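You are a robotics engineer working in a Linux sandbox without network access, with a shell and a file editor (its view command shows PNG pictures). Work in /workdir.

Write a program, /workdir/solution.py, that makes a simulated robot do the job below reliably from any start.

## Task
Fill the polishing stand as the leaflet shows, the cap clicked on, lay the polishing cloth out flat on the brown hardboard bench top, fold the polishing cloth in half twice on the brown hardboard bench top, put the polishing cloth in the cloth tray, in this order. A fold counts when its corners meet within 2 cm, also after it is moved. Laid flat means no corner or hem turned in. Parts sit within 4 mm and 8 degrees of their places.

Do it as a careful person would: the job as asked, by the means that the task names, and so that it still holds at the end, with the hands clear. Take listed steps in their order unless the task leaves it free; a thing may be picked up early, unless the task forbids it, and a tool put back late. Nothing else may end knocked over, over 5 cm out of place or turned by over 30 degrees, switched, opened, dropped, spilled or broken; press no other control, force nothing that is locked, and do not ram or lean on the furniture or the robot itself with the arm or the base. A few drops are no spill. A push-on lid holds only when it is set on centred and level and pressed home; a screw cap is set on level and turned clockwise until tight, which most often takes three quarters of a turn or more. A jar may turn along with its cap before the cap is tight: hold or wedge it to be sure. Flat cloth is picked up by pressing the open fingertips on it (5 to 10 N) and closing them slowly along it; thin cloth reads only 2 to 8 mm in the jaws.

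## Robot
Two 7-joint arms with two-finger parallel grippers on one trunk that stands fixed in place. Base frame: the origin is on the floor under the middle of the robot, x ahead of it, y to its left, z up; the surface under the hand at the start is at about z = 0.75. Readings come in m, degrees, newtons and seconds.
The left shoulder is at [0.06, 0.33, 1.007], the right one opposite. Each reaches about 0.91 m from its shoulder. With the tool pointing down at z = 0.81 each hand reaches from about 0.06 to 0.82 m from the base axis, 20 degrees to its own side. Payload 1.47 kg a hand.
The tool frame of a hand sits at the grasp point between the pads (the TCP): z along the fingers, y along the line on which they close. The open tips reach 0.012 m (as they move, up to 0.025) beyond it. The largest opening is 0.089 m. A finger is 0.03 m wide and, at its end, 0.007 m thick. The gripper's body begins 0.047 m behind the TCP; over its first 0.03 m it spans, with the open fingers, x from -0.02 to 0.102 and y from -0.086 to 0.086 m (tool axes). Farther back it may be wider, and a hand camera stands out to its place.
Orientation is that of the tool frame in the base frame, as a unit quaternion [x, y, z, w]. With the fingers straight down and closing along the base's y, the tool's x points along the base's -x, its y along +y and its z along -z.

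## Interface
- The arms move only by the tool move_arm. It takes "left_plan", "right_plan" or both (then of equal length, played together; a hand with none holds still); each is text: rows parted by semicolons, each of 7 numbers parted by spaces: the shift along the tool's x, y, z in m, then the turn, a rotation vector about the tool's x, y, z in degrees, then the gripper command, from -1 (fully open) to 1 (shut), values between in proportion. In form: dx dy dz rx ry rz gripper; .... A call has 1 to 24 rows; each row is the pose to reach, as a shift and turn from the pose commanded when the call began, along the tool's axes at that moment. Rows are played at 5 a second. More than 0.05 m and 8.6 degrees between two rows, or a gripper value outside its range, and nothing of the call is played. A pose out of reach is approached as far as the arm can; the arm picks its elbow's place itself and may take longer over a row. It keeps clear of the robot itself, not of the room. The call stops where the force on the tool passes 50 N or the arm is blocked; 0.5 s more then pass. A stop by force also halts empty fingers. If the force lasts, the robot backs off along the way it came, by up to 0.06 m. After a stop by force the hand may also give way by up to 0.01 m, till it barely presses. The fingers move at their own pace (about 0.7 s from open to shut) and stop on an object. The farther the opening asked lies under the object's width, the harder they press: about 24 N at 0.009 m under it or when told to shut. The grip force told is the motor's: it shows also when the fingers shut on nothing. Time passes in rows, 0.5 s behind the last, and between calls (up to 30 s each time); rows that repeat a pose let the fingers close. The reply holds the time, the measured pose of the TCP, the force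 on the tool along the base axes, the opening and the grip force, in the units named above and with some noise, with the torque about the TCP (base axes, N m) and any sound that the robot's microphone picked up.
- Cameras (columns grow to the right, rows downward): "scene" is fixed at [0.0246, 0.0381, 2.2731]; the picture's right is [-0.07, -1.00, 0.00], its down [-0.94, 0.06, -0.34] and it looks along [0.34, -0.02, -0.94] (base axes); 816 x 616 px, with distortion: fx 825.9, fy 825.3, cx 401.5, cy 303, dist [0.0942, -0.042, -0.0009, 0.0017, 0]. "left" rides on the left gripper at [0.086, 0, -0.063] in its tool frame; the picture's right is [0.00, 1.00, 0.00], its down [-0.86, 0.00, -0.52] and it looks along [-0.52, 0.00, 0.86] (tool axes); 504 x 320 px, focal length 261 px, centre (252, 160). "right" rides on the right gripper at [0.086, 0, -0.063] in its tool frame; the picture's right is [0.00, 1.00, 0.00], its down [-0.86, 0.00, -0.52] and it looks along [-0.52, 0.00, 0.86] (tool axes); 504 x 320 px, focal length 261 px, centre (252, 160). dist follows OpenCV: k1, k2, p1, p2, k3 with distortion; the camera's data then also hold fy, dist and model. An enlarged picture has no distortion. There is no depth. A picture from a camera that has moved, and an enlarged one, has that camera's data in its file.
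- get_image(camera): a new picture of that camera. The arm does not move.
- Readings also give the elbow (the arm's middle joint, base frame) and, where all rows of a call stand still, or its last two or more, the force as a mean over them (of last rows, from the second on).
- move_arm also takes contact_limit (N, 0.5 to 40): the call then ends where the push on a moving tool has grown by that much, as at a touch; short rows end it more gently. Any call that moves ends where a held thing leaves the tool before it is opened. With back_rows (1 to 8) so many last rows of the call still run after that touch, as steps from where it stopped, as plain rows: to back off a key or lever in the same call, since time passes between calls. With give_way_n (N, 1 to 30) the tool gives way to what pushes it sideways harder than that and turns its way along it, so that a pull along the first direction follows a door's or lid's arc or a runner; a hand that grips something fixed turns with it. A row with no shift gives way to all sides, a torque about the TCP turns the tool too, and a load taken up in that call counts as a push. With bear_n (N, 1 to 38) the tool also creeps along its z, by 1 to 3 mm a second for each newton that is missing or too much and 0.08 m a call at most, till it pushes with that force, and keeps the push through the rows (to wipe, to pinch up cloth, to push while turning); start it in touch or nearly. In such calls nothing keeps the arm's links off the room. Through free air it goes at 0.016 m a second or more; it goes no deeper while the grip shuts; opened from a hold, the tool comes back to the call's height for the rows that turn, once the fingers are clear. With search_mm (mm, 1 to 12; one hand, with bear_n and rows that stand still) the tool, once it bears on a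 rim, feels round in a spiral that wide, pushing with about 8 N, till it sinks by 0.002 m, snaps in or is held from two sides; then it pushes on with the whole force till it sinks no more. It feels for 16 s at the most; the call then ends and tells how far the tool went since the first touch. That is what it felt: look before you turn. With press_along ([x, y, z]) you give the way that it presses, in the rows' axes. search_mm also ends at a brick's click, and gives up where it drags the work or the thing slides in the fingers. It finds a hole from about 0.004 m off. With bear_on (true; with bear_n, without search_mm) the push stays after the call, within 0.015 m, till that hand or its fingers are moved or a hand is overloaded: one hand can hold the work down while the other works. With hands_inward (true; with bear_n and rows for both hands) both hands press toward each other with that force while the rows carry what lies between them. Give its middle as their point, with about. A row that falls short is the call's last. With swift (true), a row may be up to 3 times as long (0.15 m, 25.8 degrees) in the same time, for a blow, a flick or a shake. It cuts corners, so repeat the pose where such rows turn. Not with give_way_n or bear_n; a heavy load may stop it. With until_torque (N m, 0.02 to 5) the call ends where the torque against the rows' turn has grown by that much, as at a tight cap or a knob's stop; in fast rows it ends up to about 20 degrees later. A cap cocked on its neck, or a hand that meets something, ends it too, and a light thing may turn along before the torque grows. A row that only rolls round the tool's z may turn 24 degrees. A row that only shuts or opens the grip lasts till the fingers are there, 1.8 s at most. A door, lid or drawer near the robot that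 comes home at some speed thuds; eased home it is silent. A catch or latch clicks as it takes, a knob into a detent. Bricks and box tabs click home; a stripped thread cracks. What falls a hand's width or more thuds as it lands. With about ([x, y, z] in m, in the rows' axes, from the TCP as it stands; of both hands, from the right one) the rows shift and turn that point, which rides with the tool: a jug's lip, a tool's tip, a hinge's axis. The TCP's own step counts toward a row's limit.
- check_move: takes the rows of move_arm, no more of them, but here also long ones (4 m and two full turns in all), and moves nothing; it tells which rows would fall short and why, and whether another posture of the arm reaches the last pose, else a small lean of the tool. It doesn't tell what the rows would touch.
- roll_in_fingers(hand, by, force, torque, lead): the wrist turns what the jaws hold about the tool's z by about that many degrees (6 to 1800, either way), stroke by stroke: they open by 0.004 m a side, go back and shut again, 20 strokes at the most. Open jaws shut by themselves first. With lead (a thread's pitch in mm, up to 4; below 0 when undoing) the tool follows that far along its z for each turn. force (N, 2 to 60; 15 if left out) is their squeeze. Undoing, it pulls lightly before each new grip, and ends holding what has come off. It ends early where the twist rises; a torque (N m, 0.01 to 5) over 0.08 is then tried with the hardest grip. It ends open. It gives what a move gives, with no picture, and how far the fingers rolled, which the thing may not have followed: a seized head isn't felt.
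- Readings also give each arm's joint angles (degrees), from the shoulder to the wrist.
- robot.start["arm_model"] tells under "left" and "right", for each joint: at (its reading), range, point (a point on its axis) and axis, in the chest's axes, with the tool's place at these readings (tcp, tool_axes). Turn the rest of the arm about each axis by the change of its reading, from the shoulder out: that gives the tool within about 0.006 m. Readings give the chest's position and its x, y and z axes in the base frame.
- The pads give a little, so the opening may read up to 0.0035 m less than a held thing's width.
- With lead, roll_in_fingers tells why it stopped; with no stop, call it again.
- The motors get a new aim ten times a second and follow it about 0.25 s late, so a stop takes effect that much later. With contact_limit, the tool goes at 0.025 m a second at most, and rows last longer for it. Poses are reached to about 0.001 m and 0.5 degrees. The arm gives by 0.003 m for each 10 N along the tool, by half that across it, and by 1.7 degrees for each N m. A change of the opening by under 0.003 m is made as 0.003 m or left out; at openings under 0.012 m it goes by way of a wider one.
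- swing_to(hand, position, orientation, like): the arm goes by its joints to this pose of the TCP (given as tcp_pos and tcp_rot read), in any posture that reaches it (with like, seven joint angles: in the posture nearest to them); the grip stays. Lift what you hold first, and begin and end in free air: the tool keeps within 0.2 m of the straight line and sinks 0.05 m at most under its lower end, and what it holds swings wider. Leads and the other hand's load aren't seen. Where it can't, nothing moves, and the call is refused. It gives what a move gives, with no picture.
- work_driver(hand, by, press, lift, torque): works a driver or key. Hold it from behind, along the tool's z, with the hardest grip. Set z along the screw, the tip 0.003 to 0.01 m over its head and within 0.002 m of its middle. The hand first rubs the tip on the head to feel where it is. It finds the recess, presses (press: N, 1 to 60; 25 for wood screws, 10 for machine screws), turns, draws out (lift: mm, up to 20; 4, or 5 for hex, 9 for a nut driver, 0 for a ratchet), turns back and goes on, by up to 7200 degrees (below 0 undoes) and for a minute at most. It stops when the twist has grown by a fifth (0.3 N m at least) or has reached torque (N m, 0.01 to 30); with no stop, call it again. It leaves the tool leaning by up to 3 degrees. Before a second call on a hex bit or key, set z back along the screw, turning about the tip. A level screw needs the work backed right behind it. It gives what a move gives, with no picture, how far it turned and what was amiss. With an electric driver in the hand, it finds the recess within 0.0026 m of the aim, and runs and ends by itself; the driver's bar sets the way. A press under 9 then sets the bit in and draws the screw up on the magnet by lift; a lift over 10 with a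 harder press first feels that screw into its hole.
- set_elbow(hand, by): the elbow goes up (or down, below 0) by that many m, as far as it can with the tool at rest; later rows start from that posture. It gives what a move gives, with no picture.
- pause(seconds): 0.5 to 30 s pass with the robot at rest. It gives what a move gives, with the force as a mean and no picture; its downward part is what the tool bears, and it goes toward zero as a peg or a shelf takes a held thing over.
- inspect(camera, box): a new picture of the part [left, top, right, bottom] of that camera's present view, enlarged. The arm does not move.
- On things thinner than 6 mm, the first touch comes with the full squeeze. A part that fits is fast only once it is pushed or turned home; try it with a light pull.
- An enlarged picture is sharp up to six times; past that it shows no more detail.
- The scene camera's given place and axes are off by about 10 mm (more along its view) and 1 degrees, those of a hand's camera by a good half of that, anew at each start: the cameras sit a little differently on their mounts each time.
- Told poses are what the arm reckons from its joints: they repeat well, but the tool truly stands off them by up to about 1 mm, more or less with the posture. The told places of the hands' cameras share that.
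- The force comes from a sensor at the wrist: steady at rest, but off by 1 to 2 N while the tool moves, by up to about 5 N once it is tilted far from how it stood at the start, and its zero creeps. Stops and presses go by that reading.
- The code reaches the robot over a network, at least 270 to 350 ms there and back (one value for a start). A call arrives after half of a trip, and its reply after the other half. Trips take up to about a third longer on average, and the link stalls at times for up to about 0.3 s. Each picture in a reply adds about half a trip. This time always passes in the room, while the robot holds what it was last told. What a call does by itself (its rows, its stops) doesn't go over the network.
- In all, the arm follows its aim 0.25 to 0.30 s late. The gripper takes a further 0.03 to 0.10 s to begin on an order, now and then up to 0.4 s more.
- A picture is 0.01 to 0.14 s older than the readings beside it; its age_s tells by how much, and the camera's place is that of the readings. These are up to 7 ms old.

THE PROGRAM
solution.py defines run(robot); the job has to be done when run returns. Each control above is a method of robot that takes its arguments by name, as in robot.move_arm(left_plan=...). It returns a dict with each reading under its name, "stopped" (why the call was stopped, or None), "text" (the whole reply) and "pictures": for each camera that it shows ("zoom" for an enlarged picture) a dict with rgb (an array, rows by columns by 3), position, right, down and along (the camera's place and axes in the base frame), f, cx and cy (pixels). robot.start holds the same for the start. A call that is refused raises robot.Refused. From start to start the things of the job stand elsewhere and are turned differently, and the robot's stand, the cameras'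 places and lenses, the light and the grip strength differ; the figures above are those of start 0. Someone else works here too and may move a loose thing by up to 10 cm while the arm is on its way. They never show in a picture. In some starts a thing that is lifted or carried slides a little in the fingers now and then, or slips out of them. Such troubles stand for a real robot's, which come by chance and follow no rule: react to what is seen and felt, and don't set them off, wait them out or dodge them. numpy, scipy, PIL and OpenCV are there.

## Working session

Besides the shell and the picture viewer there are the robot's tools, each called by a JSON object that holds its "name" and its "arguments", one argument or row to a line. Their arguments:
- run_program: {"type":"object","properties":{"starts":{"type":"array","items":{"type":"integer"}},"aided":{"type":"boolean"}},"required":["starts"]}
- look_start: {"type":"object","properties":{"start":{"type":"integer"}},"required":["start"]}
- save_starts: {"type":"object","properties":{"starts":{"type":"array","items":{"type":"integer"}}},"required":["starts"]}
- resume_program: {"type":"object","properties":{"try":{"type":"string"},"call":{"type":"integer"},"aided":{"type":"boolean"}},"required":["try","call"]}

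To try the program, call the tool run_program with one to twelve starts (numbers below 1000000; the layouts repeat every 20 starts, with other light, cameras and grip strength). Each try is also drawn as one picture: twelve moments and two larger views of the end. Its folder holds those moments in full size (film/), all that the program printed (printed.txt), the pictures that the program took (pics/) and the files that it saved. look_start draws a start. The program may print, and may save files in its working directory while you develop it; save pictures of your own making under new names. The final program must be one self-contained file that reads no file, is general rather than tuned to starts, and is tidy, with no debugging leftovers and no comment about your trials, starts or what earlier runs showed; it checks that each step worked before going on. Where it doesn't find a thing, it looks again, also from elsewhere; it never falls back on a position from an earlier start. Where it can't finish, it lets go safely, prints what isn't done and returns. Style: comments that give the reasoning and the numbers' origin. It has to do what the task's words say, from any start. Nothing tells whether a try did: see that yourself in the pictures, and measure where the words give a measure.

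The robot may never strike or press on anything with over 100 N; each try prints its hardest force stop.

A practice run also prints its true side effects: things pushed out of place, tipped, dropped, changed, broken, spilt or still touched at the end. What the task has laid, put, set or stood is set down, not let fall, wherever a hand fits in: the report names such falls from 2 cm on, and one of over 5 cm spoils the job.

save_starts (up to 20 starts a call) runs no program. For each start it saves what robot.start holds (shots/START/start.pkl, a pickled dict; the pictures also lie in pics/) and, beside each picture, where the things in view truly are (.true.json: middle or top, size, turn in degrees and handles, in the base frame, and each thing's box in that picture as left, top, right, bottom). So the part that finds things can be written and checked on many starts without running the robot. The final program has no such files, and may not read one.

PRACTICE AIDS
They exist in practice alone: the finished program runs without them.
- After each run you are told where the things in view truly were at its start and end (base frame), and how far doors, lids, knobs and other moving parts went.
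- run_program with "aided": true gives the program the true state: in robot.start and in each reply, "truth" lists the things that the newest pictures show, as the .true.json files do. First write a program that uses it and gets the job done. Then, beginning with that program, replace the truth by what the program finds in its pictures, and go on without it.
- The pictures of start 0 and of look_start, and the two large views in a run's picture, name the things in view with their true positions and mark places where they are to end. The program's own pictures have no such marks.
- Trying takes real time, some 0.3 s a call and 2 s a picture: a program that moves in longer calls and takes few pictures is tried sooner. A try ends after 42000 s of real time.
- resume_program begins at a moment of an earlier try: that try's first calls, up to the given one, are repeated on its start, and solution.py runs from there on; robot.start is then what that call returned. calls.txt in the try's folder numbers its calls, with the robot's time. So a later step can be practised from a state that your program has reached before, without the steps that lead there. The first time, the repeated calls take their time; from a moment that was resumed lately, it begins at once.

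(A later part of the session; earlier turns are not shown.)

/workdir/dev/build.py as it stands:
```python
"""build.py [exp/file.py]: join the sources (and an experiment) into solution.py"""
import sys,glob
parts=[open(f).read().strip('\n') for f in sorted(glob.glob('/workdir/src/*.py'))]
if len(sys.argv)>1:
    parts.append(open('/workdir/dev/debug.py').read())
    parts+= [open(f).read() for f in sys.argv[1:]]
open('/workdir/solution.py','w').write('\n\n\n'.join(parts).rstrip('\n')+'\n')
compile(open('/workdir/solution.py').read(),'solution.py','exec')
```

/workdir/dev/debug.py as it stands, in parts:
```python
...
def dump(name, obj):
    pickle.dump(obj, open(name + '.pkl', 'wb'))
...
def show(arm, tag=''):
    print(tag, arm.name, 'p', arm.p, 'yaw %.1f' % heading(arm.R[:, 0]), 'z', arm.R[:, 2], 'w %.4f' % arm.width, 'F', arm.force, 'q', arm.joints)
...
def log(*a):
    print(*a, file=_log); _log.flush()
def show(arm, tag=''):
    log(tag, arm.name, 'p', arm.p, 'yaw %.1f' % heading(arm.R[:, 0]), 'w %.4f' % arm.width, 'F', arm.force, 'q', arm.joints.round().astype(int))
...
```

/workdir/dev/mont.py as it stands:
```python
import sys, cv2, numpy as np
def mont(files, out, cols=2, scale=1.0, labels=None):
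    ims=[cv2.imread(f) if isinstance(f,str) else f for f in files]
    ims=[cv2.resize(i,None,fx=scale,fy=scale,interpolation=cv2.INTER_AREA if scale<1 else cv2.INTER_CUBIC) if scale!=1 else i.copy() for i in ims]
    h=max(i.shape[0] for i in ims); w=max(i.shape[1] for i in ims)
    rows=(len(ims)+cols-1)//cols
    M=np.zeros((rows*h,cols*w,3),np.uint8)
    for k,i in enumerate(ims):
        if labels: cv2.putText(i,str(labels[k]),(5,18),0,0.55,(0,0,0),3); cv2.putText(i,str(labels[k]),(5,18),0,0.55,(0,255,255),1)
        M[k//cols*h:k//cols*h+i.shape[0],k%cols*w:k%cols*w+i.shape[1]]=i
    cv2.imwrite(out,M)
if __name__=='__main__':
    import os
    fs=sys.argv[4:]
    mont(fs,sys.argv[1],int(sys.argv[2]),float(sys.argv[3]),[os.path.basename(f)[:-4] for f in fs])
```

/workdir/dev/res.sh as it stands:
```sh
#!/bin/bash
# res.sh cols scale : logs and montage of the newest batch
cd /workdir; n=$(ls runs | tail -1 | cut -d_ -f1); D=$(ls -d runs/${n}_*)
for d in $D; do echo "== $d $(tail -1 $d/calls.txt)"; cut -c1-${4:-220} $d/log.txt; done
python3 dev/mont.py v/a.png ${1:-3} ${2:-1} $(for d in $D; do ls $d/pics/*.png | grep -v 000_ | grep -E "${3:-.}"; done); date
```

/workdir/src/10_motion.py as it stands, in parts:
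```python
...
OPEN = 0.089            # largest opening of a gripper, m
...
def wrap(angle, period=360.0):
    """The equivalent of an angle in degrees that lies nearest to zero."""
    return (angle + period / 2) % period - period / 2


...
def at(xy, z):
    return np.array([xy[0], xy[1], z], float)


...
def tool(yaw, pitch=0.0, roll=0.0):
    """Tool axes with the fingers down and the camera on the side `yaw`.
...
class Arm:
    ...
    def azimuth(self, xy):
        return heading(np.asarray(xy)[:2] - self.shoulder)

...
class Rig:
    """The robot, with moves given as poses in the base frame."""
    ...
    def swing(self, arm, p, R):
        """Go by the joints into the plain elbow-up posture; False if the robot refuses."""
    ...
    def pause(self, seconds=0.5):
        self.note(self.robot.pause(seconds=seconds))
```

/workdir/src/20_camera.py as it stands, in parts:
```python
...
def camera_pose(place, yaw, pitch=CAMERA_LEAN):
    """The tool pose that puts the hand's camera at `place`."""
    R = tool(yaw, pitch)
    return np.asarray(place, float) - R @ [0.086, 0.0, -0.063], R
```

{"name": "run_program", "arguments": {
  "starts": [13,4,19],
  "aided": true
}}

```text
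start 13: the program ran to its end; ended at 50 s after 25 calls; force stops 0; side effects: none; picture: runs/006_start13/film.png
truly, at the start (base frame, m): compound bar middle [0.438, 0.307, 0.78], turned -90.0 degrees; compound bar middle [0.347, 0.317, 0.78], turned 100.0 degrees; compound bar middle [0.322, 0.478, 0.78], turned 45.0 degrees; compound bar middle [0.292, 0.403, 0.78], turned -77.0 degrees; felt wheel middle [0.413, 0.559, 0.76], turned -140.0 degrees; felt wheel middle [0.359, 0.641, 0.76], turned 60.0 degrees; felt wheel middle [0.368, 0.38, 0.76], turned 15.0 degrees; felt wheel middle [0.281, 0.314, 0.76], turned 156.0 degrees; alloy polish middle [0.41, 0.486, 0.795], turned -91.0 degrees; polish cap middle [0.366, 0.22, 0.758], turned -41.0 degrees; polishing cloth middle [0.433, 0.028, 0.766], its own corners [[0.536, 0.059, 0.751], [0.513, -0.034, 0.751], [0.443, -0.087, 0.751], [0.288, 0.041, 0.751]], 34% lying open; brown hardboard bench top top [0.6, 0.06, 0.75], turned -90.0 degrees; polish tray top [0.465, -0.278, 0.754], turned -63.0 degrees; polishing stand middle [0.535, 0.395, 0.769], turned -90.0 degrees; cloth tray middle [0.465, -0.278, 0.765], turned -63.0 degrees
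truly, at the end (base frame, m): compound bar middle [0.438, 0.307, 0.78], turned -90.0 degrees; compound bar middle [0.347, 0.317, 0.78], turned 100.0 degrees; compound bar middle [0.322, 0.478, 0.78], turned 45.0 degrees; compound bar middle [0.292, 0.403, 0.78], turned -77.0 degrees; felt wheel middle [0.413, 0.559, 0.76], turned -140.0 degrees; felt wheel middle [0.359, 0.641, 0.76], turned 60.0 degrees; felt wheel middle [0.368, 0.38, 0.76], turned 15.0 degrees; felt wheel middle [0.281, 0.314, 0.76], turned 156.0 degrees; alloy polish middle [0.41, 0.486, 0.795], turned -91.0 degrees; polish cap middle [0.366, 0.22, 0.758], turned -41.0 degrees; polishing cloth middle [0.424, -0.091, 0.763], its own corners [[0.497, -0.11, 0.751], [0.495, -0.14, 0.796], [0.215, -0.133, 0.779], [0.484, -0.184, 0.78]], 38% lying open; brown hardboard bench top top [0.6, 0.06, 0.75], turned -90.0 degrees; polish tray top [0.465, -0.278, 0.754], turned -63.0 degrees; polishing stand middle [0.535, 0.395, 0.769], turned -90.0 degrees

start 4: the program ran to its end; ended at 42 s after 19 calls; force stops 0; side effects: none; picture: runs/006_start4/film.png
truly, at the start (base frame, m): compound bar middle [0.535, 0.431, 0.78], turned 11.0 degrees; compound bar middle [0.511, 0.178, 0.78], turned 107.0 degrees; compound bar middle [0.482, 0.462, 0.78], turned 161.0 degrees; compound bar middle [0.547, 0.593, 0.78], turned 132.0 degrees; felt wheel middle [0.382, 0.402, 0.76], turned -179.0 degrees; felt wheel middle [0.622, 0.232, 0.76], turned 112.0 degrees; felt wheel middle [0.452, 0.255, 0.76], turned -80.0 degrees; felt wheel middle [0.378, 0.173, 0.76], turned 38.0 degrees; alloy polish middle [0.353, 0.624, 0.795], turned -27.0 degrees; polish cap middle [0.43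, 0.508, 0.758], turned 141.0 degrees; polishing cloth middle [0.555, 0.031, 0.765], its own corners [[0.668, 0.053, 0.751], [0.664, -0.047, 0.751], [0.544, -0.092, 0.756], [0.413, 0.08, 0.751]], 38% lying open; brown hardboard bench top top [0.7, 0.06, 0.75], turned -90.0 degrees; polish tray top [0.619, -0.285, 0.754], turned -111.0 degrees; cloth tray middle [0.619, -0.285, 0.765], turned -111.0 degrees
truly, at the end (base frame, m): compound bar middle [0.535, 0.431, 0.78], turned 11.0 degrees; compound bar middle [0.511, 0.178, 0.78], turned 107.0 degrees; compound bar middle [0.482, 0.462, 0.78], turned 161.0 degrees; compound bar middle [0.547, 0.593, 0.78], turned 132.0 degrees; felt wheel middle [0.382, 0.402, 0.76], turned -179.0 degrees; felt wheel middle [0.622, 0.232, 0.76], turned 112.0 degrees; felt wheel middle [0.452, 0.255, 0.76], turned -80.0 degrees; felt wheel middle [0.378, 0.173, 0.76], turned 38.0 degrees; polishing cloth middle [0.647, 0.046, 0.761], its own corners [[0.694, 0.219, 0.751], [0.659, -0.07, 0.751], [0.684, -0.135, 0.753], [0.56, 0.14, 0.751]], 34% lying open; brown hardboard bench top top [0.7, 0.06, 0.75], turned -90.0 degrees; polish tray top [0.619, -0.285, 0.754], turned -111.0 degrees

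start 19: the program ran to its end; ended at 47 s after 25 calls; force stops 1, the hardest at 102 N; side effects: none; picture: runs/006_start19/film.png
truly, at the start (base frame, m): compound bar middle [0.55, 0.543, 0.78], turned -8.0 degrees; compound bar middle [0.305, 0.213, 0.78], turned 46.0 degrees; compound bar middle [0.398, 0.193, 0.78], turned 40.0 degrees; compound bar middle [0.274, 0.264, 0.78], turned 65.0 degrees; felt wheel middle [0.405, 0.256, 0.76], turned 162.0 degrees; felt wheel middle [0.378, 0.542, 0.76], turned -130.0 degrees; felt wheel middle [0.274, 0.461, 0.76], turned 86.0 degrees; felt wheel middle [0.408, 0.353, 0.76], turned -154.0 degrees; alloy polish middle [0.343, 0.454, 0.795], turned -44.0 degrees; polish cap middle [0.323, 0.337, 0.758], turned -80.0 degrees; polishing cloth middle [0.443, 0.037, 0.77], its own corners [[0.526, 0.095, 0.751], [0.534, -0.018, 0.751], [0.471, -0.085, 0.751], [0.29, 0.097, 0.751]], 39% lying open; brown hardboard bench top top [0.6, 0.06, 0.75], turned -90.0 degrees; polish tray top [0.471, -0.352, 0.754], turned -75.0 degrees; polishing stand middle [0.535, 0.395, 0.769], turned -90.0 degrees; cloth tray middle [0.471, -0.352, 0.765], turned -75.0 degrees
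truly, at the end (base frame, m): compound bar middle [0.55, 0.543, 0.78], turned -8.0 degrees; compound bar middle [0.262, 0.237, 0.762], turned 62.0 degrees; compound bar middle [0.274, 0.265, 0.78], turned 64.0 degrees; felt wheel middle [0.405, 0.256, 0.76], turned 162.0 degrees; felt wheel middle [0.274, 0.461, 0.76], turned 86.0 degrees; felt wheel middle [0.408, 0.353, 0.76], turned -154.0 degrees; alloy polish middle [0.343, 0.454, 0.795], turned -44.0 degrees; polish cap middle [0.323, 0.337, 0.758], turned -80.0 degrees; polishing cloth middle [0.468, 0.185, 0.773], its own corners [[0.589, 0.193, 0.788], [0.475, 0.121, 0.751], [0.475, 0.16, 0.772], [0.312, 0.216, 0.753]], 29% lying open; brown hardboard bench top top [0.6, 0.06, 0.75], turned -90.0 degrees; polish tray top [0.471, -0.352, 0.754], turned -75.0 degrees; polishing stand middle [0.535, 0.395, 0.769], turned -90.0 degrees
```

```bash
cd /workdir; dev/res.sh 5 0.7 'left|right'
```

```text
== runs/006_start13 25 50.1 s get_image
start own [[0.536, 0.059, 0.751], [0.513, -0.034, 0.751], [0.443, -0.087, 0.751], [0.288, 0.041, 0.751]] open 0.34 top 0.803 {'centre': [0.433, 0.028, 0.766]}
left [ 0.9247 -0.3806] (array([0.3204, 0.0277]), -22.373069469109012, 0.055)
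right [-0.8899  0.4562] (array([ 0.4119, -0.071 ]), 332.8606525924872, 0.055)
borne 0.7529 None left p [0.3215 0.0279 0.7746] yaw -22.1 w 0.0557 F [-3.2  3.3  5.7] q [ 19  10  29 144 -11  28  35]
borne 0.7525 None right p [ 0.4138 -0.0709  0.7742] yaw -27.3 w 0.0557 F [ 2.3 -2.8  5.5] q [ 27  14   8 136  -4  30  66]
shut None t=24.1 left p [0.3228 0.027  0.7782] yaw -22.1 w 0.0044 F [-0.8  2.6  6.3] q [ 19   9  29 144  -9  27  34]
shut None t=24.1 right p [ 0.4146 -0.0698  0.777 ] yaw -27.5 w 0.0036 F [ 2.4 -2.7  8.6] q [ 27  14   8 136  -3  30  66]
stopped in row 16 (left hand): the held thing left the tool; the commanded pose is now the measured one
 left p [0.5328 0.1599 1.1163] yaw -45.0 w 0.0000 F [-0.1 -0.2  0. ] q [  6   7  15  84  -2  90 -24]
 right p [ 0.5264 -0.0402  1.115 ] yaw 45.6 w 0.0021 F [0.2 0.  0. ] q [ 23  17  11  71  -4  92 -11]
gap 0.216 [ 0.4 -0.1 -0.3] [ 0.   0.1 -0.1] 0.0 0.0021
gap 0.232 [-0.1  0.  -0.4] [-0.1  0.2 -0.3] 0.0 0.0021
gap 0.249 [-0.2 -0.3  0. ] [ 0.2  0.  -0.4] 0.0 0.0021
gap 0.264 [ 0.1 -0.4 -0.3] [ 0.   0.  -0.4] 0.0 0.0021
gap 0.280 [ 0.1 -0.1 -0.3] [-0.1  0.3  0. ] 0.0 0.0021
gap 0.297 [0.1 0.  0. ] [ 0.1  0.2 -0.4] 0.0 0.0021
gap 0.311 [ 0.2 -0.2 -0.1] [ 0.   0.1 -0.1] 0.0 0.0021
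hanging own [[0.507, -0.11, 0.751], [0.502, -0.161, 0.821], [0.528, -0.091, 1.109], [0.541, -0.187, 0.835]] open 0.11 top 1.111 {'centre': [0.52, -0.096, 0.892]}
None
 left p [0.2697 0.2128 0.7808] yaw -45.0 w 0.0000 F [ 0.3  0.1 -0.2] q [ 15 -22  19 174  14  28 -25]
 right p [ 0.2707 -0.0918  0.7823] yaw 45.6 w 0.0021 F [1.  0.5 3.1] q [ 28  -6  22 160   3  26   1]
laid own [[0.496, -0.11, 0.751], [0.497, -0.139, 0.797], [0.272, -0.091, 0.776], [0.486, -0.182, 0.768]] open 0.37 top 0.797 {'centre': [0.424, -0.089, 0.764]}
flat own [[0.497, -0.11, 0.751], [0.495, -0.14, 0.796], [0.215, -0.133, 0.779], [0.484, -0.184, 0.78]] open 0.38 top 0.796 {'centre': [0.424, -0.091, 0.763]}
== runs/006_start19 25 47.0 s get_image
start own [[0.526, 0.095, 0.751], [0.534, -0.018, 0.751], [0.471, -0.085, 0.751], [0.29, 0.097, 0.751]] open 0.39 top 0.821 {'centre': [0.443, 0.037, 0.77]}
left [ 0.7956 -0.6058] (array([0.3019, 0.0879]), 52.71598453975208, 0.04)
right [-0.8186  0.5743] (array([ 0.4587, -0.0764]), 414.9487950117831, 0.04)
borne 0.7506 None left p [0.3046 0.0862 0.7744] yaw 52.7 w 0.0408 F [ 0.3 -0.5  7.2] q [-12   0  56 155  -1  24  98]
borne 0.7514 None right p [ 0.4594 -0.075   0.7753] yaw 55.0 w 0.0401 F [-0.5 -0.1  7.4] q [ 40  19  -7 128   5  33 -26]
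shut None t=19.6 left p [0.3035 0.0865 0.776 ] yaw 52.7 w 0.0017 F [ 0.9 -1.   5. ] q [-12   0  57 155   0  25  98]
shut None t=19.6 right p [ 0.4596 -0.0748  0.7757] yaw 55.3 w 0.0000 F [-1.2 -0.5  7.1] q [ 40  19  -7 128   5  33 -26]
None
 left p [0.5307 0.1666 1.1167] yaw 45.2 w 0.0017 F [-0.1  0.1 -0.5] q [-14   6  36  86  -4  89  67]
 right p [ 0.5284 -0.044   1.1157] yaw -45.1 w 0.0000 F [ 0.1  0.  -0.1] q [ 42  17 -13  72   4  92  74]
gap 0.226 [-0.1 -0.1 -0.2] [ 0.2 -0.3  0.1] 0.0017 0.0
gap 0.242 [-0.2 -0.1 -0.4] [ 0.  -0.9 -0.3] 0.0017 0.0
gap 0.258 [-0.2  0.2 -0.5] [-0.3 -0.2 -0.3] 0.0017 0.0
gap 0.274 [ 0.  -0.1 -0.5] [-0.2  0.2  0.6] 0.0017 0.0
gap 0.290 [-0.2 -0.1 -0.3] [-0.2  0.2  0. ] 0.0017 0.0
gap 0.306 [ 0.  -0.1 -0.4] [-0.2  0.  -0.4] 0.0017 0.0
gap 0.323 [-0.1  0.1 -0.4] [-0.1  0.1 -0.3] 0.0017 0.0
hanging own [[0.544, 0.266, 0.8], [0.489, 0.097, 0.751], [0.518, 0.145, 0.839], [0.531, 0.218, 1.098]] open 0.2 top 1.098 {'centre': [0.519, 0.19, 0.888]}
stopped in row 19 (left hand): the force on the tool passed its limit at 102 N (the readings are from after the stop); the commanded pose is now the measured one
 left p [0.3275 0.2157 0.835 ] yaw 45.1 w 0.0017 F [ 0.   1.  -0.1] q [ -7 -27  34 164  24  40  51]
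 right p [ 0.3098 -0.0966  0.8118] yaw -44.9 w 0.0000 F [-0.8  0.8 -0.5] q [ 46  -7  -3 154  -1  33  89]
laid own [[0.589, 0.193, 0.788], [0.475, 0.121, 0.751], [0.475, 0.16, 0.772], [0.329, 0.214, 0.818]] open 0.29 top 0.818 {'centre': [0.467, 0.185, 0.775]}
flat own [[0.589, 0.193, 0.788], [0.475, 0.121, 0.751], [0.475, 0.16, 0.772], [0.312, 0.216, 0.753]] open 0.29 top 0.816 {'centre': [0.468, 0.185, 0.773]}
== runs/006_start4 19 41.9 s get_image
start own [[0.668, 0.053, 0.751], [0.664, -0.047, 0.751], [0.544, -0.092, 0.756], [0.413, 0.08, 0.751]] open 0.38 top 0.802 {'centre': [0.555, 0.031, 0.765]}
left [ 0.6341 -0.7733] (array([0.4257, 0.0645]), 39.34964884810272, 0.05)
right [-0.7488  0.6627] (array([ 0.529 , -0.0787]), 408.4904850616032, 0.05)
borne 0.7513 None left p [0.4269 0.0624 0.7738] yaw 39.4 w 0.0508 F [ 0.5 -0.8  6.4] q [  9  18  27 132 -16  32  87]
borne 0.7506 None right p [ 0.5295 -0.0768  0.7731] yaw 48.7 w 0.0508 F [-2.1 -0.3  7.6] q [ 30  28  -2 114   3  38 -22]
shut None t=22.4 left p [0.4273 0.0618 0.7778] yaw 39.2 w 0.0040 F [ 0.8 -0.7  6.8] q [  8  18  27 132 -15  33  86]
shut None t=22.4 right p [ 0.5303 -0.0769  0.7759] yaw 48.2 w 0.0021 F [-1.   0.8  7.4] q [ 31  28  -3 114   2  38 -21]
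None
 left p [0.6258 0.151  1.115 ] yaw 44.0 w 0.0027 F [  0.6 -20.6  -2. ] q [  5  31  22  52 -10  99  66]
 right p [ 0.6181 -0.0341  1.0992] yaw -37.3 w 0.0023 F [-0.6 21.2  1.4] q [ 30  49 -12  23  11 108  63]
gap 0.188 [  0.7 -27.9  -2.2] [-0.5 28.3  1.6] 0.0027 0.0021
hanging own [[0.632, 0.208, 0.825], [0.632, -0.02, 0.818], [0.61, -0.028, 1.093], [0.635, 0.143, 1.029]] open 0.17 top 1.11 {'centre': [0.638, 0.1, 0.975]}
None
 left p [0.646  0.1513 1.1107] yaw 43.7 w 0.0027 F [ -1.9 -25.3  -1.7] q [  7  39  21  39 -12 104  65]
 right p [ 0.6209 -0.0361  1.0999] yaw -37.0 w 0.0021 F [ 1.9 25.8  0.6] q [ 30  50 -15  20  14 109  62]
laid own [[0.653, 0.215, 0.82], [0.638, -0.026, 0.817], [0.613, -0.029, 1.093], [0.656, 0.142, 1.023]] open 0.16 top 1.105 {'centre': [0.652, 0.098, 0.971]}
flat own [[0.694, 0.219, 0.751], [0.659, -0.07, 0.751], [0.684, -0.135, 0.753], [0.56, 0.14, 0.751]] open 0.34 top 0.795 {'centre': [0.647, 0.046, 0.761]}
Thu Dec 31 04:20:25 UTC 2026
```

View /workdir/v/a.png

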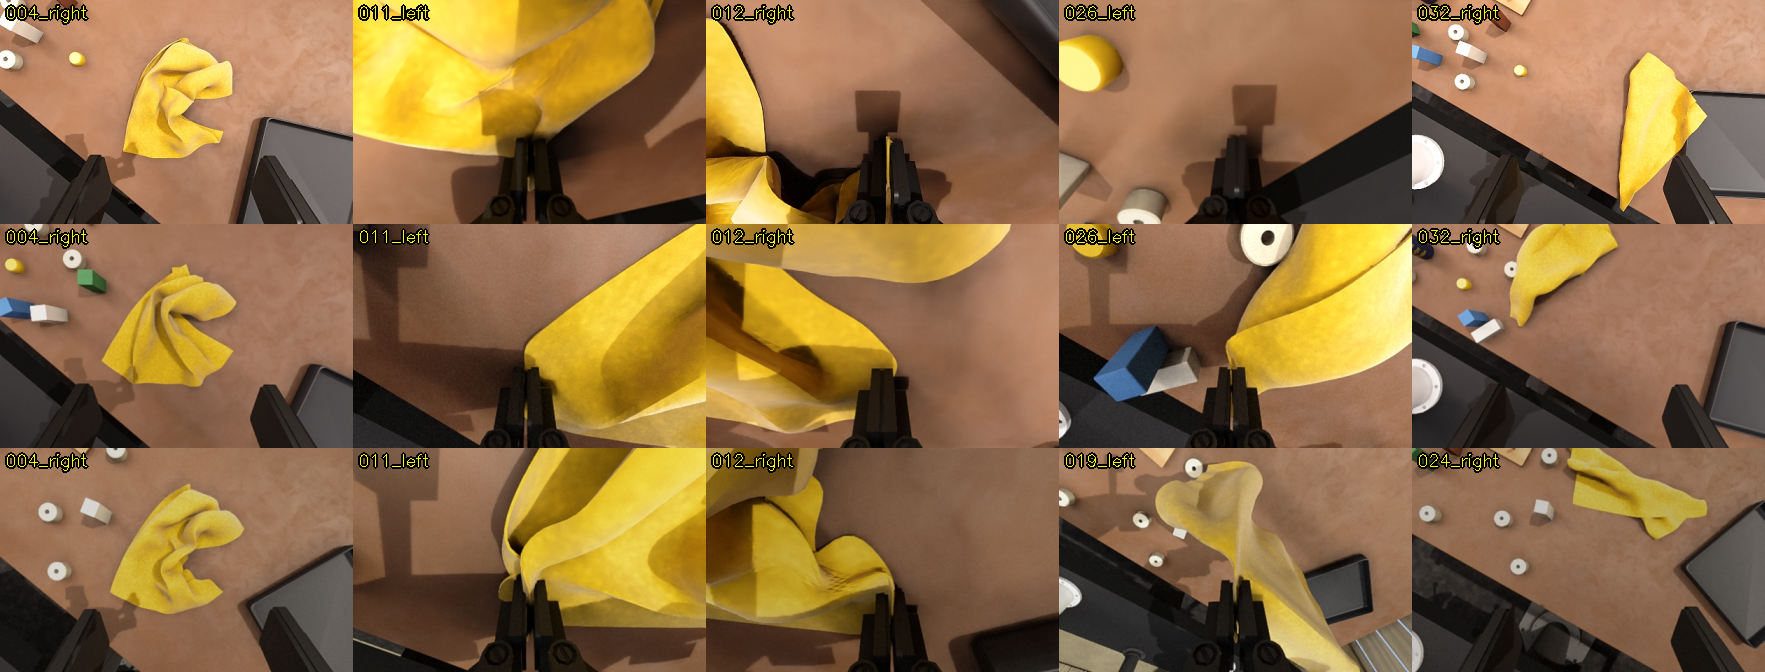

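```bash
cd /workdir; cat > exp/e5.py <<'E'
Z=0.75
def aim_pose(target,yaw,pitch,dist):
    R=tool(yaw,pitch); along=R@[-0.517,0,0.856]
    return camera_pose(target-along*dist,yaw,pitch)
def run(robot):
    rig=Rig(robot); L,R=rig.left,rig.right
    T=robot.start['truth']; rec=[]
    def shot(a,tag,box=None):
        r=robot.get_image(camera=a.name) if box is None else robot.inspect(camera=a.name,box=box)
        rec.append(dict(tag=tag,arm=a.name,pic=list(r['pictures'].values())[0],p=a.p,R=a.R,w=a.width,truth=r['truth'],q=a.joints)); return r
    def go(a,pose,tag):
        s=rig.go(a,*pose); rig.pause(0.5)
        if s or np.linalg.norm(a.p-pose[0])>0.003: log(tag,s,a.p-pose[0]); show(a)
        return shot(a,tag)
    log(rig.swing(R,np.array([0.35,-0.30,1.10]),tool(0,0)))
    log(rig.swing(L,*camera_pose([0.42,0.35,1.2],0)))
    r=shot(L,'survey0'); 
    st=None
    for t in T+r['truth']:
        if t['name']=='polishing stand': st=np.array(t['centre'])
    if st is None: st=np.array([0.635,0.395,0.769])
    go(L,camera_pose([st[0]-0.16,st[1]+0.10,1.15],35),'survey1')
    go(L,camera_pose([st[0]-0.16,st[1]-0.15,1.15],-35),'survey2')
    tgt=at(st[:2]+[-0.02,0],Z)
    for yaw,pitch,d in ((-80,5,0.36),(-40,25,0.33),(0,45,0.33),(0,15,0.33),(40,25,0.33),(80,5,0.36)):
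        go(L,aim_pose(tgt,yaw,pitch,d),'cal')
    go(L,aim_pose(at(st[:2],Z+0.02),90,0,0.24),'stand')
    go(L,aim_pose(at(st[:2]-[0.02,0],Z+0.02),0,40,0.2),'stand')
    go(L,aim_pose(at(st[:2],Z+0.02),-90,0,0.24),'stand')
    seen={}
    for q in rec:
        for t in q['truth']:
            if t['name'] in('compound bar','felt wheel','alloy polish','polish cap'): seen[tuple(t['centre'])]=t
    for t in sorted(seen.values(),key=lambda t:t['centre'][1]):
        c=np.array(t['centre']); yaw=L.azimuth(c)+wrap(t['yaw']-L.azimuth(c),90)
        rig.go(L,at(c,0.90),tool(yaw),0.055); shot(L,'hover')
    rig.go(L,np.array([0.3,0.55,1.1]),tool(30,0),OPEN)
    tgt=at(st[:2]+[-0.1,-0.45],Z)
    for yaw,pitch,d in ((-40,10,0.36),(0,30,0.33),(30,50,0.33),(30,15,0.33),(70,30,0.33),(110,15,0.36)):
        go(R,aim_pose(tgt,yaw,pitch,d),'calr')
    dump('rec',rec)
E
python3 dev/build.py exp/e5.py
```

```text
(no output)
```

{"name": "run_program", "arguments": {
  "starts": [0,1,2,3,5,6,8,10,15,17],
  "aided": true
}}

```text
start 0: the program ran to its end; ended at 112 s after 75 calls; force stops 0; side effects: none; picture: runs/007_start0/film.png
truly, at the start (base frame, m): compound bar middle [0.443, 0.532, 0.78], turned 78.0 degrees; compound bar middle [0.61, 0.577, 0.78], turned 37.0 degrees; compound bar middle [0.295, 0.249, 0.78], turned -43.0 degrees; compound bar middle [0.41, 0.584, 0.78], turned -8.0 degrees; felt wheel middle [0.456, 0.146, 0.76], turned 99.0 degrees; felt wheel middle [0.425, 0.282, 0.76], turned 175.0 degrees; felt wheel middle [0.496, 0.576, 0.76], turned 18.0 degrees; felt wheel middle [0.351, 0.187, 0.76], turned -30.0 degrees; alloy polish middle [0.394, 0.403, 0.795], turned 81.0 degrees; polish cap middle [0.323, 0.332, 0.758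], turned -37.0 degrees; polishing cloth middle [0.49, 0.036, 0.77], its own corners [[0.58, 0.094, 0.751], [0.581, -0.023, 0.751], [0.522, -0.059, 0.751], [0.341, 0.056, 0.751]], 32% lying open; brown hardboard bench top top [0.65, 0.01, 0.75], turned -90.0 degrees; polish tray top [0.58, -0.373, 0.754], turned -126.0 degrees; polishing stand middle [0.585, 0.345, 0.769], turned -90.0 degrees; cloth tray middle [0.58, -0.373, 0.765], turned -126.0 degrees
truly, at the end (base frame, m): compound bar middle [0.443, 0.532, 0.78], turned 78.0 degrees; compound bar middle [0.61, 0.577, 0.78], turned 37.0 degrees; compound bar middle [0.295, 0.249, 0.78], turned -43.0 degrees; compound bar middle [0.41, 0.584, 0.78], turned -8.0 degrees; felt wheel middle [0.456, 0.146, 0.76], turned 99.0 degrees; felt wheel middle [0.425, 0.282, 0.76], turned 175.0 degrees; felt wheel middle [0.496, 0.576, 0.76], turned 18.0 degrees; felt wheel middle [0.351, 0.187, 0.76], turned -30.0 degrees; alloy polish middle [0.394, 0.403, 0.795], turned 81.0 degrees; polish cap middle [0.323, 0.332, 0.758], turned -37.0 degrees; polishing cloth middle [0.49, 0.036, 0.77], its own corners [[0.58, 0.094, 0.751], [0.581, -0.023, 0.751], [0.522, -0.059, 0.751], [0.341, 0.056, 0.751]], 32% lying open; brown hardboard bench top top [0.65, 0.01, 0.75], turned -90.0 degrees; cloth tray middle [0.58, -0.373, 0.765], turned -126.0 degrees

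start 1: the program ran to its end; ended at 111 s after 75 calls; force stops 0; side effects: none; picture: runs/007_start1/film.png
truly, at the start (base frame, m): compound bar middle [0.376, 0.166, 0.78], turned -146.0 degrees; compound bar middle [0.352, 0.261, 0.78], turned -15.0 degrees; compound bar middle [0.415, 0.364, 0.78], turned 7.0 degrees; compound bar middle [0.334, 0.339, 0.78], turned -82.0 degrees; felt wheel middle [0.334, 0.4, 0.76], turned 29.0 degrees; felt wheel middle [0.576, 0.568, 0.76], turned -122.0 degrees; felt wheel middle [0.481, 0.323, 0.76], turned -30.0 degrees; felt wheel middle [0.473, 0.439, 0.76], turned 69.0 degrees; alloy polish middle [0.477, 0.153, 0.795], turned 115.0 degrees; polish cap middle [0.325, 0.131, 0.758], turned 166.0 degrees; polishing cloth middle [0.536, 0.006, 0.769], its own corners [[0.611, 0.093, 0.751], [0.608, -0.05, 0.751], [0.563, -0.114, 0.751], [0.379, 0.035, 0.751]], 36% lying open; brown hardboard bench top top [0.65, 0.01, 0.75], turned -90.0 degrees; polish tray top [0.428, -0.293, 0.754], turned -99.0 degrees; polishing stand middle [0.585, 0.345, 0.769], turned -90.0 degrees; cloth tray middle [0.428, -0.293, 0.765], turned -99.0 degrees; leaflet middle [0.845, 0.301, 0.883], turned -96.0 degrees
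truly, at the end (base frame, m): compound bar middle [0.376, 0.166, 0.78], turned -146.0 degrees; compound bar middle [0.352, 0.261, 0.78], turned -15.0 degrees; compound bar middle [0.415, 0.364, 0.78], turned 7.0 degrees; compound bar middle [0.334, 0.339, 0.78], turned -82.0 degrees; felt wheel middle [0.334, 0.4, 0.76], turned 29.0 degrees; felt wheel middle [0.576, 0.568, 0.76], turned -122.0 degrees; felt wheel middle [0.481, 0.323, 0.76], turned -30.0 degrees; felt wheel middle [0.473, 0.439, 0.76], turned 69.0 degrees; alloy polish middle [0.477, 0.153, 0.795], turned 115.0 degrees; polish cap middle [0.325, 0.131, 0.758], turned 166.0 degrees; polishing cloth middle [0.536, 0.006, 0.769], its own corners [[0.611, 0.093, 0.751], [0.608, -0.05, 0.751], [0.563, -0.114, 0.751], [0.379, 0.035, 0.751]], 36% lying open; brown hardboard bench top top [0.65, 0.01, 0.75], turned -90.0 degrees; polish tray top [0.428, -0.293, 0.754], turned -99.0 degrees; cloth tray middle [0.428, -0.293, 0.765], turned -99.0 degrees

start 2: the program ran to its end; ended at 111 s after 75 calls; force stops 0; side effects: none; picture: runs/007_start2/film.png
truly, at the start (base frame, m): compound bar middle [0.384, 0.306, 0.78], turned 156.0 degrees; compound bar middle [0.293, 0.133, 0.78], turned -13.0 degrees; compound bar middle [0.417, 0.435, 0.78], turned -173.0 degrees; compound bar middle [0.439, 0.339, 0.78], turned 47.0 degrees; felt wheel middle [0.284, 0.351, 0.76], turned 2.0 degrees; felt wheel middle [0.262, 0.441, 0.76], turned 70.0 degrees; felt wheel middle [0.357, 0.238, 0.76], turned 174.0 degrees; felt wheel middle [0.421, 0.231, 0.76], turned 72.0 degrees; alloy polish middle [0.274, 0.597, 0.795], turned 76.0 degrees; polish cap middle [0.362, 0.391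, 0.758], turned -22.0 degrees; polishing cloth middle [0.411, 0.026, 0.769], its own corners [[0.511, 0.065, 0.751], [0.498, -0.041, 0.751], [0.397, -0.094, 0.751], [0.267, 0.09, 0.751]], 34% lying open; brown hardboard bench top top [0.6, 0.06, 0.75], turned -90.0 degrees; polish tray top [0.493, -0.309, 0.754], turned -114.0 degrees; cloth tray middle [0.493, -0.309, 0.765], turned -114.0 degrees; polishing stand middle [0.535, 0.395, 0.769], turned -90.0 degrees; leaflet middle [0.741, 0.331, 0.883], turned -96.0 degrees
truly, at the end (base frame, m): compound bar middle [0.384, 0.306, 0.78], turned 156.0 degrees; compound bar middle [0.417, 0.435, 0.78], turned -173.0 degrees; compound bar middle [0.439, 0.339, 0.78], turned 47.0 degrees; felt wheel middle [0.284, 0.351, 0.76], turned 2.0 degrees; felt wheel middle [0.262, 0.441, 0.76], turned 70.0 degrees; alloy polish middle [0.274, 0.597, 0.795], turned 76.0 degrees; polish cap middle [0.362, 0.391, 0.758], turned -22.0 degrees; polishing cloth middle [0.411, 0.026, 0.769], its own corners [[0.511, 0.065, 0.751], [0.498, -0.041, 0.751], [0.397, -0.094, 0.751], [0.267, 0.09, 0.751]], 34% lying open; brown hardboard bench top top [0.6, 0.06, 0.75], turned -90.0 degrees; polish tray top [0.493, -0.309, 0.754], turned -114.0 degrees; cloth tray middle [0.493, -0.309, 0.765], turned -114.0 degrees; polishing stand middle [0.535, 0.395, 0.769], turned -90.0 degrees

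start 3: the program ran to its end; ended at 115 s after 75 calls; force stops 0; side effects: none; picture: runs/007_start3/film.png
truly, at the start (base frame, m): compound bar middle [0.377, 0.318, 0.78], turned 40.0 degrees; compound bar middle [0.371, 0.194, 0.78], turned -43.0 degrees; compound bar middle [0.505, 0.621, 0.78], turned 14.0 degrees; compound bar middle [0.426, 0.42, 0.78], turned 31.0 degrees; felt wheel middle [0.303, 0.637, 0.76], turned 72.0 degrees; felt wheel middle [0.313, 0.381, 0.76], turned 169.0 degrees; felt wheel middle [0.434, 0.57, 0.76], turned 46.0 degrees; felt wheel middle [0.439, 0.23, 0.76], turned 81.0 degrees; alloy polish middle [0.341, 0.562, 0.795], turned -25.0 degrees; polish cap middle [0.402, 0.478, 0.758], turned -77.0 degrees; polishing cloth middle [0.417, 0.137, 0.771], its own corners [[0.5, 0.193, 0.751], [0.469, 0.068, 0.751], [0.414, 0.043, 0.751], [0.296, 0.131, 0.764]], 25% lying open; brown hardboard bench top top [0.6, 0.11, 0.75], turned -90.0 degrees; polish tray top [0.542, -0.213, 0.754], turned -96.0 degrees; polishing stand middle [0.535, 0.445, 0.769], turned -90.0 degrees; cloth tray middle [0.542, -0.213, 0.765], turned -96.0 degrees; leaflet middle [0.741, 0.493, 0.883], turned -94.0 degrees
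truly, at the end (base frame, m): compound bar middle [0.377, 0.318, 0.78], turned 40.0 degrees; compound bar middle [0.371, 0.194, 0.78], turned -43.0 degrees; compound bar middle [0.505, 0.621, 0.78], turned 14.0 degrees; compound bar middle [0.426, 0.42, 0.78], turned 31.0 degrees; felt wheel middle [0.303, 0.637, 0.76], turned 72.0 degrees; felt wheel middle [0.313, 0.381, 0.76], turned 169.0 degrees; felt wheel middle [0.434, 0.57, 0.76], turned 46.0 degrees; felt wheel middle [0.439, 0.23, 0.76], turned 81.0 degrees; alloy polish middle [0.341, 0.562, 0.795], turned -25.0 degrees; polish cap middle [0.402, 0.478, 0.758], turned -77.0 degrees; polishing cloth middle [0.417, 0.137, 0.771], its own corners [[0.5, 0.193, 0.751], [0.469, 0.068, 0.751], [0.414, 0.043, 0.751], [0.296, 0.131, 0.764]], 25% lying open; brown hardboard bench top top [0.6, 0.11, 0.75], turned -90.0 degrees; polish tray top [0.542, -0.213, 0.754], turned -96.0 degrees; cloth tray middle [0.542, -0.213, 0.765], turned -96.0 degrees; polishing stand middle [0.535, 0.445, 0.769], turned -90.0 degrees

start 5: the program ran to its end; ended at 114 s after 75 calls; force stops 0; side effects: none; picture: runs/007_start5/film.png
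truly, at the start (base frame, m): compound bar middle [0.476, 0.136, 0.78], turned -154.0 degrees; compound bar middle [0.464, 0.548, 0.78], turned 51.0 degrees; compound bar middle [0.582, 0.198, 0.78], turned 176.0 degrees; compound bar middle [0.34, 0.375, 0.78], turned 147.0 degrees; felt wheel middle [0.39, 0.219, 0.76], turned 108.0 degrees; felt wheel middle [0.314, 0.454, 0.76], turned 84.0 degrees; felt wheel middle [0.457, 0.311, 0.76], turned 75.0 degrees; felt wheel middle [0.385, 0.154, 0.76], turned -176.0 degrees; alloy polish middle [0.416, 0.419, 0.795], turned 104.0 degrees; polish cap middle [0.488, 0.396, 0.758], turned 169.0 degrees; polishing cloth middle [0.559, -0.01, 0.77], its own corners [[0.633, 0.065, 0.751], [0.632, -0.064, 0.751], [0.575, -0.136, 0.769], [0.405, 0.049, 0.751]], 38% lying open; polish tray top [0.486, -0.284, 0.754], turned -73.0 degrees; polishing stand middle [0.585, 0.345, 0.769], turned -90.0 degrees; cloth tray middle [0.486, -0.284, 0.765], turned -73.0 degrees
truly, at the end (base frame, m): compound bar middle [0.476, 0.136, 0.78], turned -154.0 degrees; compound bar middle [0.464, 0.548, 0.78], turned 51.0 degrees; compound bar middle [0.582, 0.198, 0.78], turned 176.0 degrees; compound bar middle [0.34, 0.375, 0.78], turned 147.0 degrees; felt wheel middle [0.39, 0.219, 0.76], turned 108.0 degrees; felt wheel middle [0.314, 0.454, 0.76], turned 84.0 degrees; felt wheel middle [0.457, 0.311, 0.76], turned 75.0 degrees; felt wheel middle [0.385, 0.154, 0.76], turned -176.0 degrees; alloy polish middle [0.416, 0.419, 0.795], turned 104.0 degrees; polish cap middle [0.488, 0.396, 0.758], turned 169.0 degrees; polishing cloth middle [0.559, -0.01, 0.77], its own corners [[0.633, 0.065, 0.751], [0.632, -0.064, 0.751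], [0.575, -0.136, 0.769], [0.405, 0.049, 0.751]], 38% lying open; polish tray top [0.486, -0.284, 0.754], turned -73.0 degrees; cloth tray middle [0.486, -0.284, 0.765], turned -73.0 degrees

start 6: the program ran to its end; ended at 118 s after 75 calls; force stops 0; side effects: none; picture: runs/007_start6/film.png
truly, at the start (base frame, m): compound bar middle [0.348, 0.623, 0.78], turned -122.0 degrees; compound bar middle [0.427, 0.589, 0.78], turned 112.0 degrees; compound bar middle [0.408, 0.483, 0.78], turned 10.0 degrees; compound bar middle [0.413, 0.437, 0.78], turned 6.0 degrees; felt wheel middle [0.525, 0.611, 0.76], turned -13.0 degrees; felt wheel middle [0.499, 0.686, 0.76], turned 5.0 degrees; felt wheel middle [0.485, 0.492, 0.76], turned -177.0 degrees; felt wheel middle [0.451, 0.374, 0.76], turned -154.0 degrees; alloy polish middle [0.36, 0.356, 0.795], turned 46.0 degrees; polish cap middle [0.656, 0.755, 0.758], turned 175.0 degrees; polishing cloth middle [0.516, 0.191, 0.768], its own corners [[0.612, 0.216, 0.756], [0.615, 0.12, 0.751], [0.533, 0.084, 0.751], [0.367, 0.232, 0.751]], 34% lying open; brown hardboard bench top top [0.7, 0.21, 0.75], turned -90.0 degrees; polish tray top [0.621, -0.076, 0.754], turned -86.0 degrees; cloth tray middle [0.621, -0.076, 0.765], turned -86.0 degrees; polishing stand middle [0.635, 0.545, 0.769], turned -90.0 degrees
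truly, at the end (base frame, m): compound bar middle [0.348, 0.623, 0.78], turned -122.0 degrees; compound bar middle [0.427, 0.589, 0.78], turned 112.0 degrees; compound bar middle [0.408, 0.483, 0.78], turned 10.0 degrees; compound bar middle [0.413, 0.437, 0.78], turned 6.0 degrees; felt wheel middle [0.525, 0.611, 0.76], turned -13.0 degrees; felt wheel middle [0.499, 0.686, 0.76], turned 5.0 degrees; felt wheel middle [0.485, 0.492, 0.76], turned -177.0 degrees; felt wheel middle [0.451, 0.374, 0.76], turned -154.0 degrees; alloy polish middle [0.36, 0.356, 0.795], turned 46.0 degrees; polish cap middle [0.656, 0.755, 0.758], turned 175.0 degrees; polishing cloth middle [0.516, 0.191, 0.768], its own corners [[0.612, 0.216, 0.756], [0.615, 0.12, 0.751], [0.533, 0.084, 0.751], [0.367, 0.232, 0.751]], 34% lying open; brown hardboard bench top top [0.7, 0.21, 0.75], turned -90.0 degrees; polish tray top [0.621, -0.076, 0.754], turned -86.0 degrees; cloth tray middle [0.621, -0.076, 0.765], turned -86.0 degrees

start 8: the program ran to its end; ended at 112 s after 75 calls; force stops 0; side effects: none; picture: runs/007_start8/film.png
truly, at the start (base frame, m): compound bar middle [0.407, 0.577, 0.78], turned -81.0 degrees; compound bar middle [0.487, 0.552, 0.78], turned 59.0 degrees; compound bar middle [0.435, 0.62, 0.78], turned 92.0 degrees; compound bar middle [0.397, 0.401, 0.78], turned -20.0 degrees; felt wheel middle [0.393, 0.299, 0.76], turned -91.0 degrees; felt wheel middle [0.611, 0.309, 0.76], turned 108.0 degrees; felt wheel middle [0.53, 0.635, 0.76], turned -146.0 degrees; felt wheel middle [0.496, 0.415, 0.76], turned 5.0 degrees; alloy polish middle [0.521, 0.774, 0.795], turned 166.0 degrees; polish cap middle [0.497, 0.486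, 0.758], turned -84.0 degrees; polishing cloth middle [0.531, 0.24, 0.773], its own corners [[0.626, 0.276, 0.751], [0.586, 0.175, 0.751], [0.517, 0.133, 0.751], [0.406, 0.276, 0.751]], 29% lying open; brown hardboard bench top top [0.7, 0.21, 0.75], turned -90.0 degrees; polish tray top [0.46, -0.071, 0.754], turned -92.0 degrees; cloth tray middle [0.46, -0.071, 0.765], turned -92.0 degrees; polishing stand middle [0.635, 0.545, 0.769], turned -90.0 degrees
truly, at the end (base frame, m): compound bar middle [0.407, 0.577, 0.78], turned -81.0 degrees; compound bar middle [0.487, 0.552, 0.78], turned 59.0 degrees; compound bar middle [0.435, 0.62, 0.78], turned 92.0 degrees; compound bar middle [0.397, 0.401, 0.78], turned -20.0 degrees; felt wheel middle [0.393, 0.299, 0.76], turned -91.0 degrees; felt wheel middle [0.611, 0.309, 0.76], turned 108.0 degrees; felt wheel middle [0.53, 0.635, 0.76], turned -146.0 degrees; felt wheel middle [0.496, 0.415, 0.76], turned 5.0 degrees; alloy polish middle [0.521, 0.774, 0.795], turned 166.0 degrees; polish cap middle [0.497, 0.486, 0.758], turned -84.0 degrees; polishing cloth middle [0.531, 0.24, 0.773], its own corners [[0.626, 0.276, 0.751], [0.586, 0.175, 0.751], [0.517, 0.133, 0.751], [0.406, 0.276, 0.751]], 29% lying open; brown hardboard bench top top [0.7, 0.21, 0.75], turned -90.0 degrees; polish tray top [0.46, -0.071, 0.754], turned -92.0 degrees; cloth tray middle [0.46, -0.071, 0.765], turned -92.0 degrees

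start 10: the program ran to its end; ended at 105 s after 75 calls; force stops 0; side effects: none; picture: runs/007_start10/film.png
truly, at the start (base frame, m): compound bar middle [0.548, 0.547, 0.78], turned -116.0 degrees; compound bar middle [0.422, 0.277, 0.78], turned -166.0 degrees; compound bar middle [0.479, 0.435, 0.78], turned 55.0 degrees; compound bar middle [0.529, 0.224, 0.78], turned -168.0 degrees; felt wheel middle [0.456, 0.081, 0.76], turned 175.0 degrees; felt wheel middle [0.431, 0.192, 0.76], turned -12.0 degrees; felt wheel middle [0.398, 0.38, 0.76], turned 90.0 degrees; felt wheel middle [0.486, 0.367, 0.76], turned -25.0 degrees; alloy polish middle [0.533, 0.119, 0.795], turned 154.0 degrees; polish cap middle [0.496, 0.583, 0.758], turned -37.0 degrees; polishing cloth middle [0.53, -0.023, 0.768], its own corners [[0.604, 0.062, 0.751], [0.607, -0.072, 0.751], [0.571, -0.126, 0.751], [0.371, -0.007, 0.751]], 36% lying open; brown hardboard bench top top [0.7, 0.01, 0.75], turned -90.0 degrees; polish tray top [0.639, -0.374, 0.754], turned -101.0 degrees; polishing stand middle [0.635, 0.345, 0.769], turned -90.0 degrees; cloth tray middle [0.639, -0.374, 0.765], turned -101.0 degrees
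truly, at the end (base frame, m): compound bar middle [0.548, 0.547, 0.78], turned -116.0 degrees; compound bar middle [0.422, 0.277, 0.78], turned -166.0 degrees; compound bar middle [0.479, 0.435, 0.78], turned 55.0 degrees; compound bar middle [0.529, 0.224, 0.78], turned -168.0 degrees; felt wheel middle [0.456, 0.081, 0.76], turned 175.0 degrees; felt wheel middle [0.431, 0.192, 0.76], turned -12.0 degrees; felt wheel middle [0.398, 0.38, 0.76], turned 90.0 degrees; felt wheel middle [0.486, 0.367, 0.76], turned -25.0 degrees; alloy polish middle [0.533, 0.119, 0.795], turned 154.0 degrees; polish cap middle [0.496, 0.583, 0.758], turned -37.0 degrees; polishing cloth middle [0.53, -0.023, 0.768], its own corners [[0.604, 0.062, 0.751], [0.607, -0.072, 0.751], [0.571, -0.126, 0.751], [0.371, -0.007, 0.751]], 36% lying open; brown hardboard bench top top [0.7, 0.01, 0.75], turned -90.0 degrees; polish tray top [0.639, -0.374, 0.754], turned -101.0 degrees; cloth tray middle [0.639, -0.374, 0.765], turned -101.0 degrees

start 15: the program ran to its end; ended at 113 s after 75 calls; force stops 0; side effects: none; picture: runs/007_start15/film.png
truly, at the start (base frame, m): compound bar middle [0.279, 0.45, 0.78], turned -176.0 degrees; compound bar middle [0.435, 0.383, 0.78], turned 17.0 degrees; compound bar middle [0.313, 0.347, 0.78], turned -71.0 degrees; compound bar middle [0.426, 0.254, 0.78], turned -132.0 degrees; felt wheel middle [0.504, 0.512, 0.76], turned 179.0 degrees; felt wheel middle [0.558, 0.113, 0.76], turned -154.0 degrees; felt wheel middle [0.317, 0.272, 0.76], turned -82.0 degrees; felt wheel middle [0.37, 0.379, 0.76], turned -164.0 degrees; alloy polish middle [0.31, 0.12, 0.795], turned 35.0 degrees; polish cap middle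 [0.44, 0.565, 0.758], turned -136.0 degrees; polishing cloth middle [0.486, -0.035, 0.77], its own corners [[0.562, 0.034, 0.751], [0.602, -0.061, 0.751], [0.501, -0.171, 0.771], [0.363, 0.015, 0.751]], 36% lying open; brown hardboard bench top top [0.6, 0.01, 0.75], turned -90.0 degrees; polish tray top [0.538, -0.281, 0.754], turned -70.0 degrees; polishing stand middle [0.535, 0.345, 0.769], turned -90.0 degrees; leaflet middle [0.763, 0.248, 0.883], turned -88.0 degrees; cloth tray middle [0.538, -0.281, 0.765], turned -70.0 degrees
truly, at the end (base frame, m): compound bar middle [0.279, 0.45, 0.78], turned -176.0 degrees; compound bar middle [0.435, 0.383, 0.78], turned 17.0 degrees; compound bar middle [0.313, 0.347, 0.78], turned -71.0 degrees; compound bar middle [0.426, 0.254, 0.78], turned -132.0 degrees; felt wheel middle [0.504, 0.512, 0.76], turned 179.0 degrees; felt wheel middle [0.558, 0.113, 0.76], turned -154.0 degrees; felt wheel middle [0.317, 0.272, 0.76], turned -82.0 degrees; felt wheel middle [0.37, 0.379, 0.76], turned -164.0 degrees; polish cap middle [0.44, 0.565, 0.758], turned -136.0 degrees; polishing cloth middle [0.486, -0.035, 0.77], its own corners [[0.562, 0.034, 0.751], [0.602, -0.061, 0.751], [0.501, -0.171, 0.771], [0.363, 0.015, 0.751]], 36% lying open; brown hardboard bench top top [0.6, 0.01, 0.75], turned -90.0 degrees; polish tray top [0.538, -0.281, 0.754], turned -70.0 degrees; cloth tray middle [0.538, -0.281, 0.765], turned -70.0 degrees

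start 17: the program ran to its end; ended at 119 s after 75 calls; force stops 0; side effects: none; picture: runs/007_start17/film.png
truly, at the start (base frame, m): compound bar middle [0.586, 0.358, 0.78], turned -7.0 degrees; compound bar middle [0.41, 0.544, 0.78], turned 149.0 degrees; compound bar middle [0.568, 0.488, 0.78], turned 112.0 degrees; compound bar middle [0.531, 0.309, 0.78], turned -156.0 degrees; felt wheel middle [0.439, 0.435, 0.76], turned 137.0 degrees; felt wheel middle [0.614, 0.226, 0.76], turned -83.0 degrees; felt wheel middle [0.403, 0.179, 0.76], turned 118.0 degrees; felt wheel middle [0.518, 0.185, 0.76], turned 65.0 degrees; alloy polish middle [0.508, 0.408, 0.795], turned -85.0 degrees; polish cap middle [0.561, 0.595, 0.758], turned -78.0 degrees; polishing cloth middle [0.585, 0.097, 0.772], its own corners [[0.683, 0.113, 0.751], [0.63, 0.017, 0.751], [0.592, 0.004, 0.751], [0.459, 0.14, 0.751]], 28% lying open; brown hardboard bench top top [0.75, 0.06, 0.75], turned -90.0 degrees; polish tray top [0.706, -0.192, 0.754], turned -96.0 degrees; polishing stand middle [0.685, 0.395, 0.769], turned -90.0 degrees
truly, at the end (base frame, m): compound bar middle [0.586, 0.358, 0.78], turned -7.0 degrees; compound bar middle [0.41, 0.544, 0.78], turned 149.0 degrees; compound bar middle [0.568, 0.488, 0.78], turned 112.0 degrees; compound bar middle [0.531, 0.309, 0.78], turned -156.0 degrees; felt wheel middle [0.439, 0.435, 0.76], turned 137.0 degrees; felt wheel middle [0.614, 0.226, 0.76], turned -83.0 degrees; felt wheel middle [0.518, 0.185, 0.76], turned 65.0 degrees; alloy polish middle [0.508, 0.408, 0.795], turned -85.0 degrees; polish cap middle [0.561, 0.595, 0.758], turned -78.0 degrees; polishing cloth middle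 [0.585, 0.097, 0.772], its own corners [[0.683, 0.113, 0.751], [0.63, 0.017, 0.751], [0.592, 0.004, 0.751], [0.459, 0.14, 0.751]], 28% lying open; brown hardboard bench top top [0.75, 0.06, 0.75], turned -90.0 degrees; polish tray top [0.706, -0.192, 0.754], turned -96.0 degrees; cloth tray middle [0.706, -0.192, 0.765], turned -96.0 degrees
```

```bash
cd /workdir; for d in runs/007*; do echo $d $(cat $d/log.txt | cut -c1-150 | tr '\n' '|'); done; python3 dev/mont.py v/a.png 5 0.7 $(ls runs/007_start8/pics/*.png | grep -v 000_)
```

```text
runs/007_start0 True|True|
runs/007_start1 True|True|
runs/007_start10 True|True|
runs/007_start15 True|True|
runs/007_start17 True|True|
runs/007_start2 True|True|
runs/007_start3 True|True|
runs/007_start5 True|True|
runs/007_start6 True|True|calr None [ 0.002 -0.0024 0.0006]| right p [0.5799 0.0566 1.0094] yaw -40.1 w 0.0889 F [-0.4 0.4 -0.2] q [ 27 38 24 60 -24 85 88]|
runs/007_start8 True|True|
```

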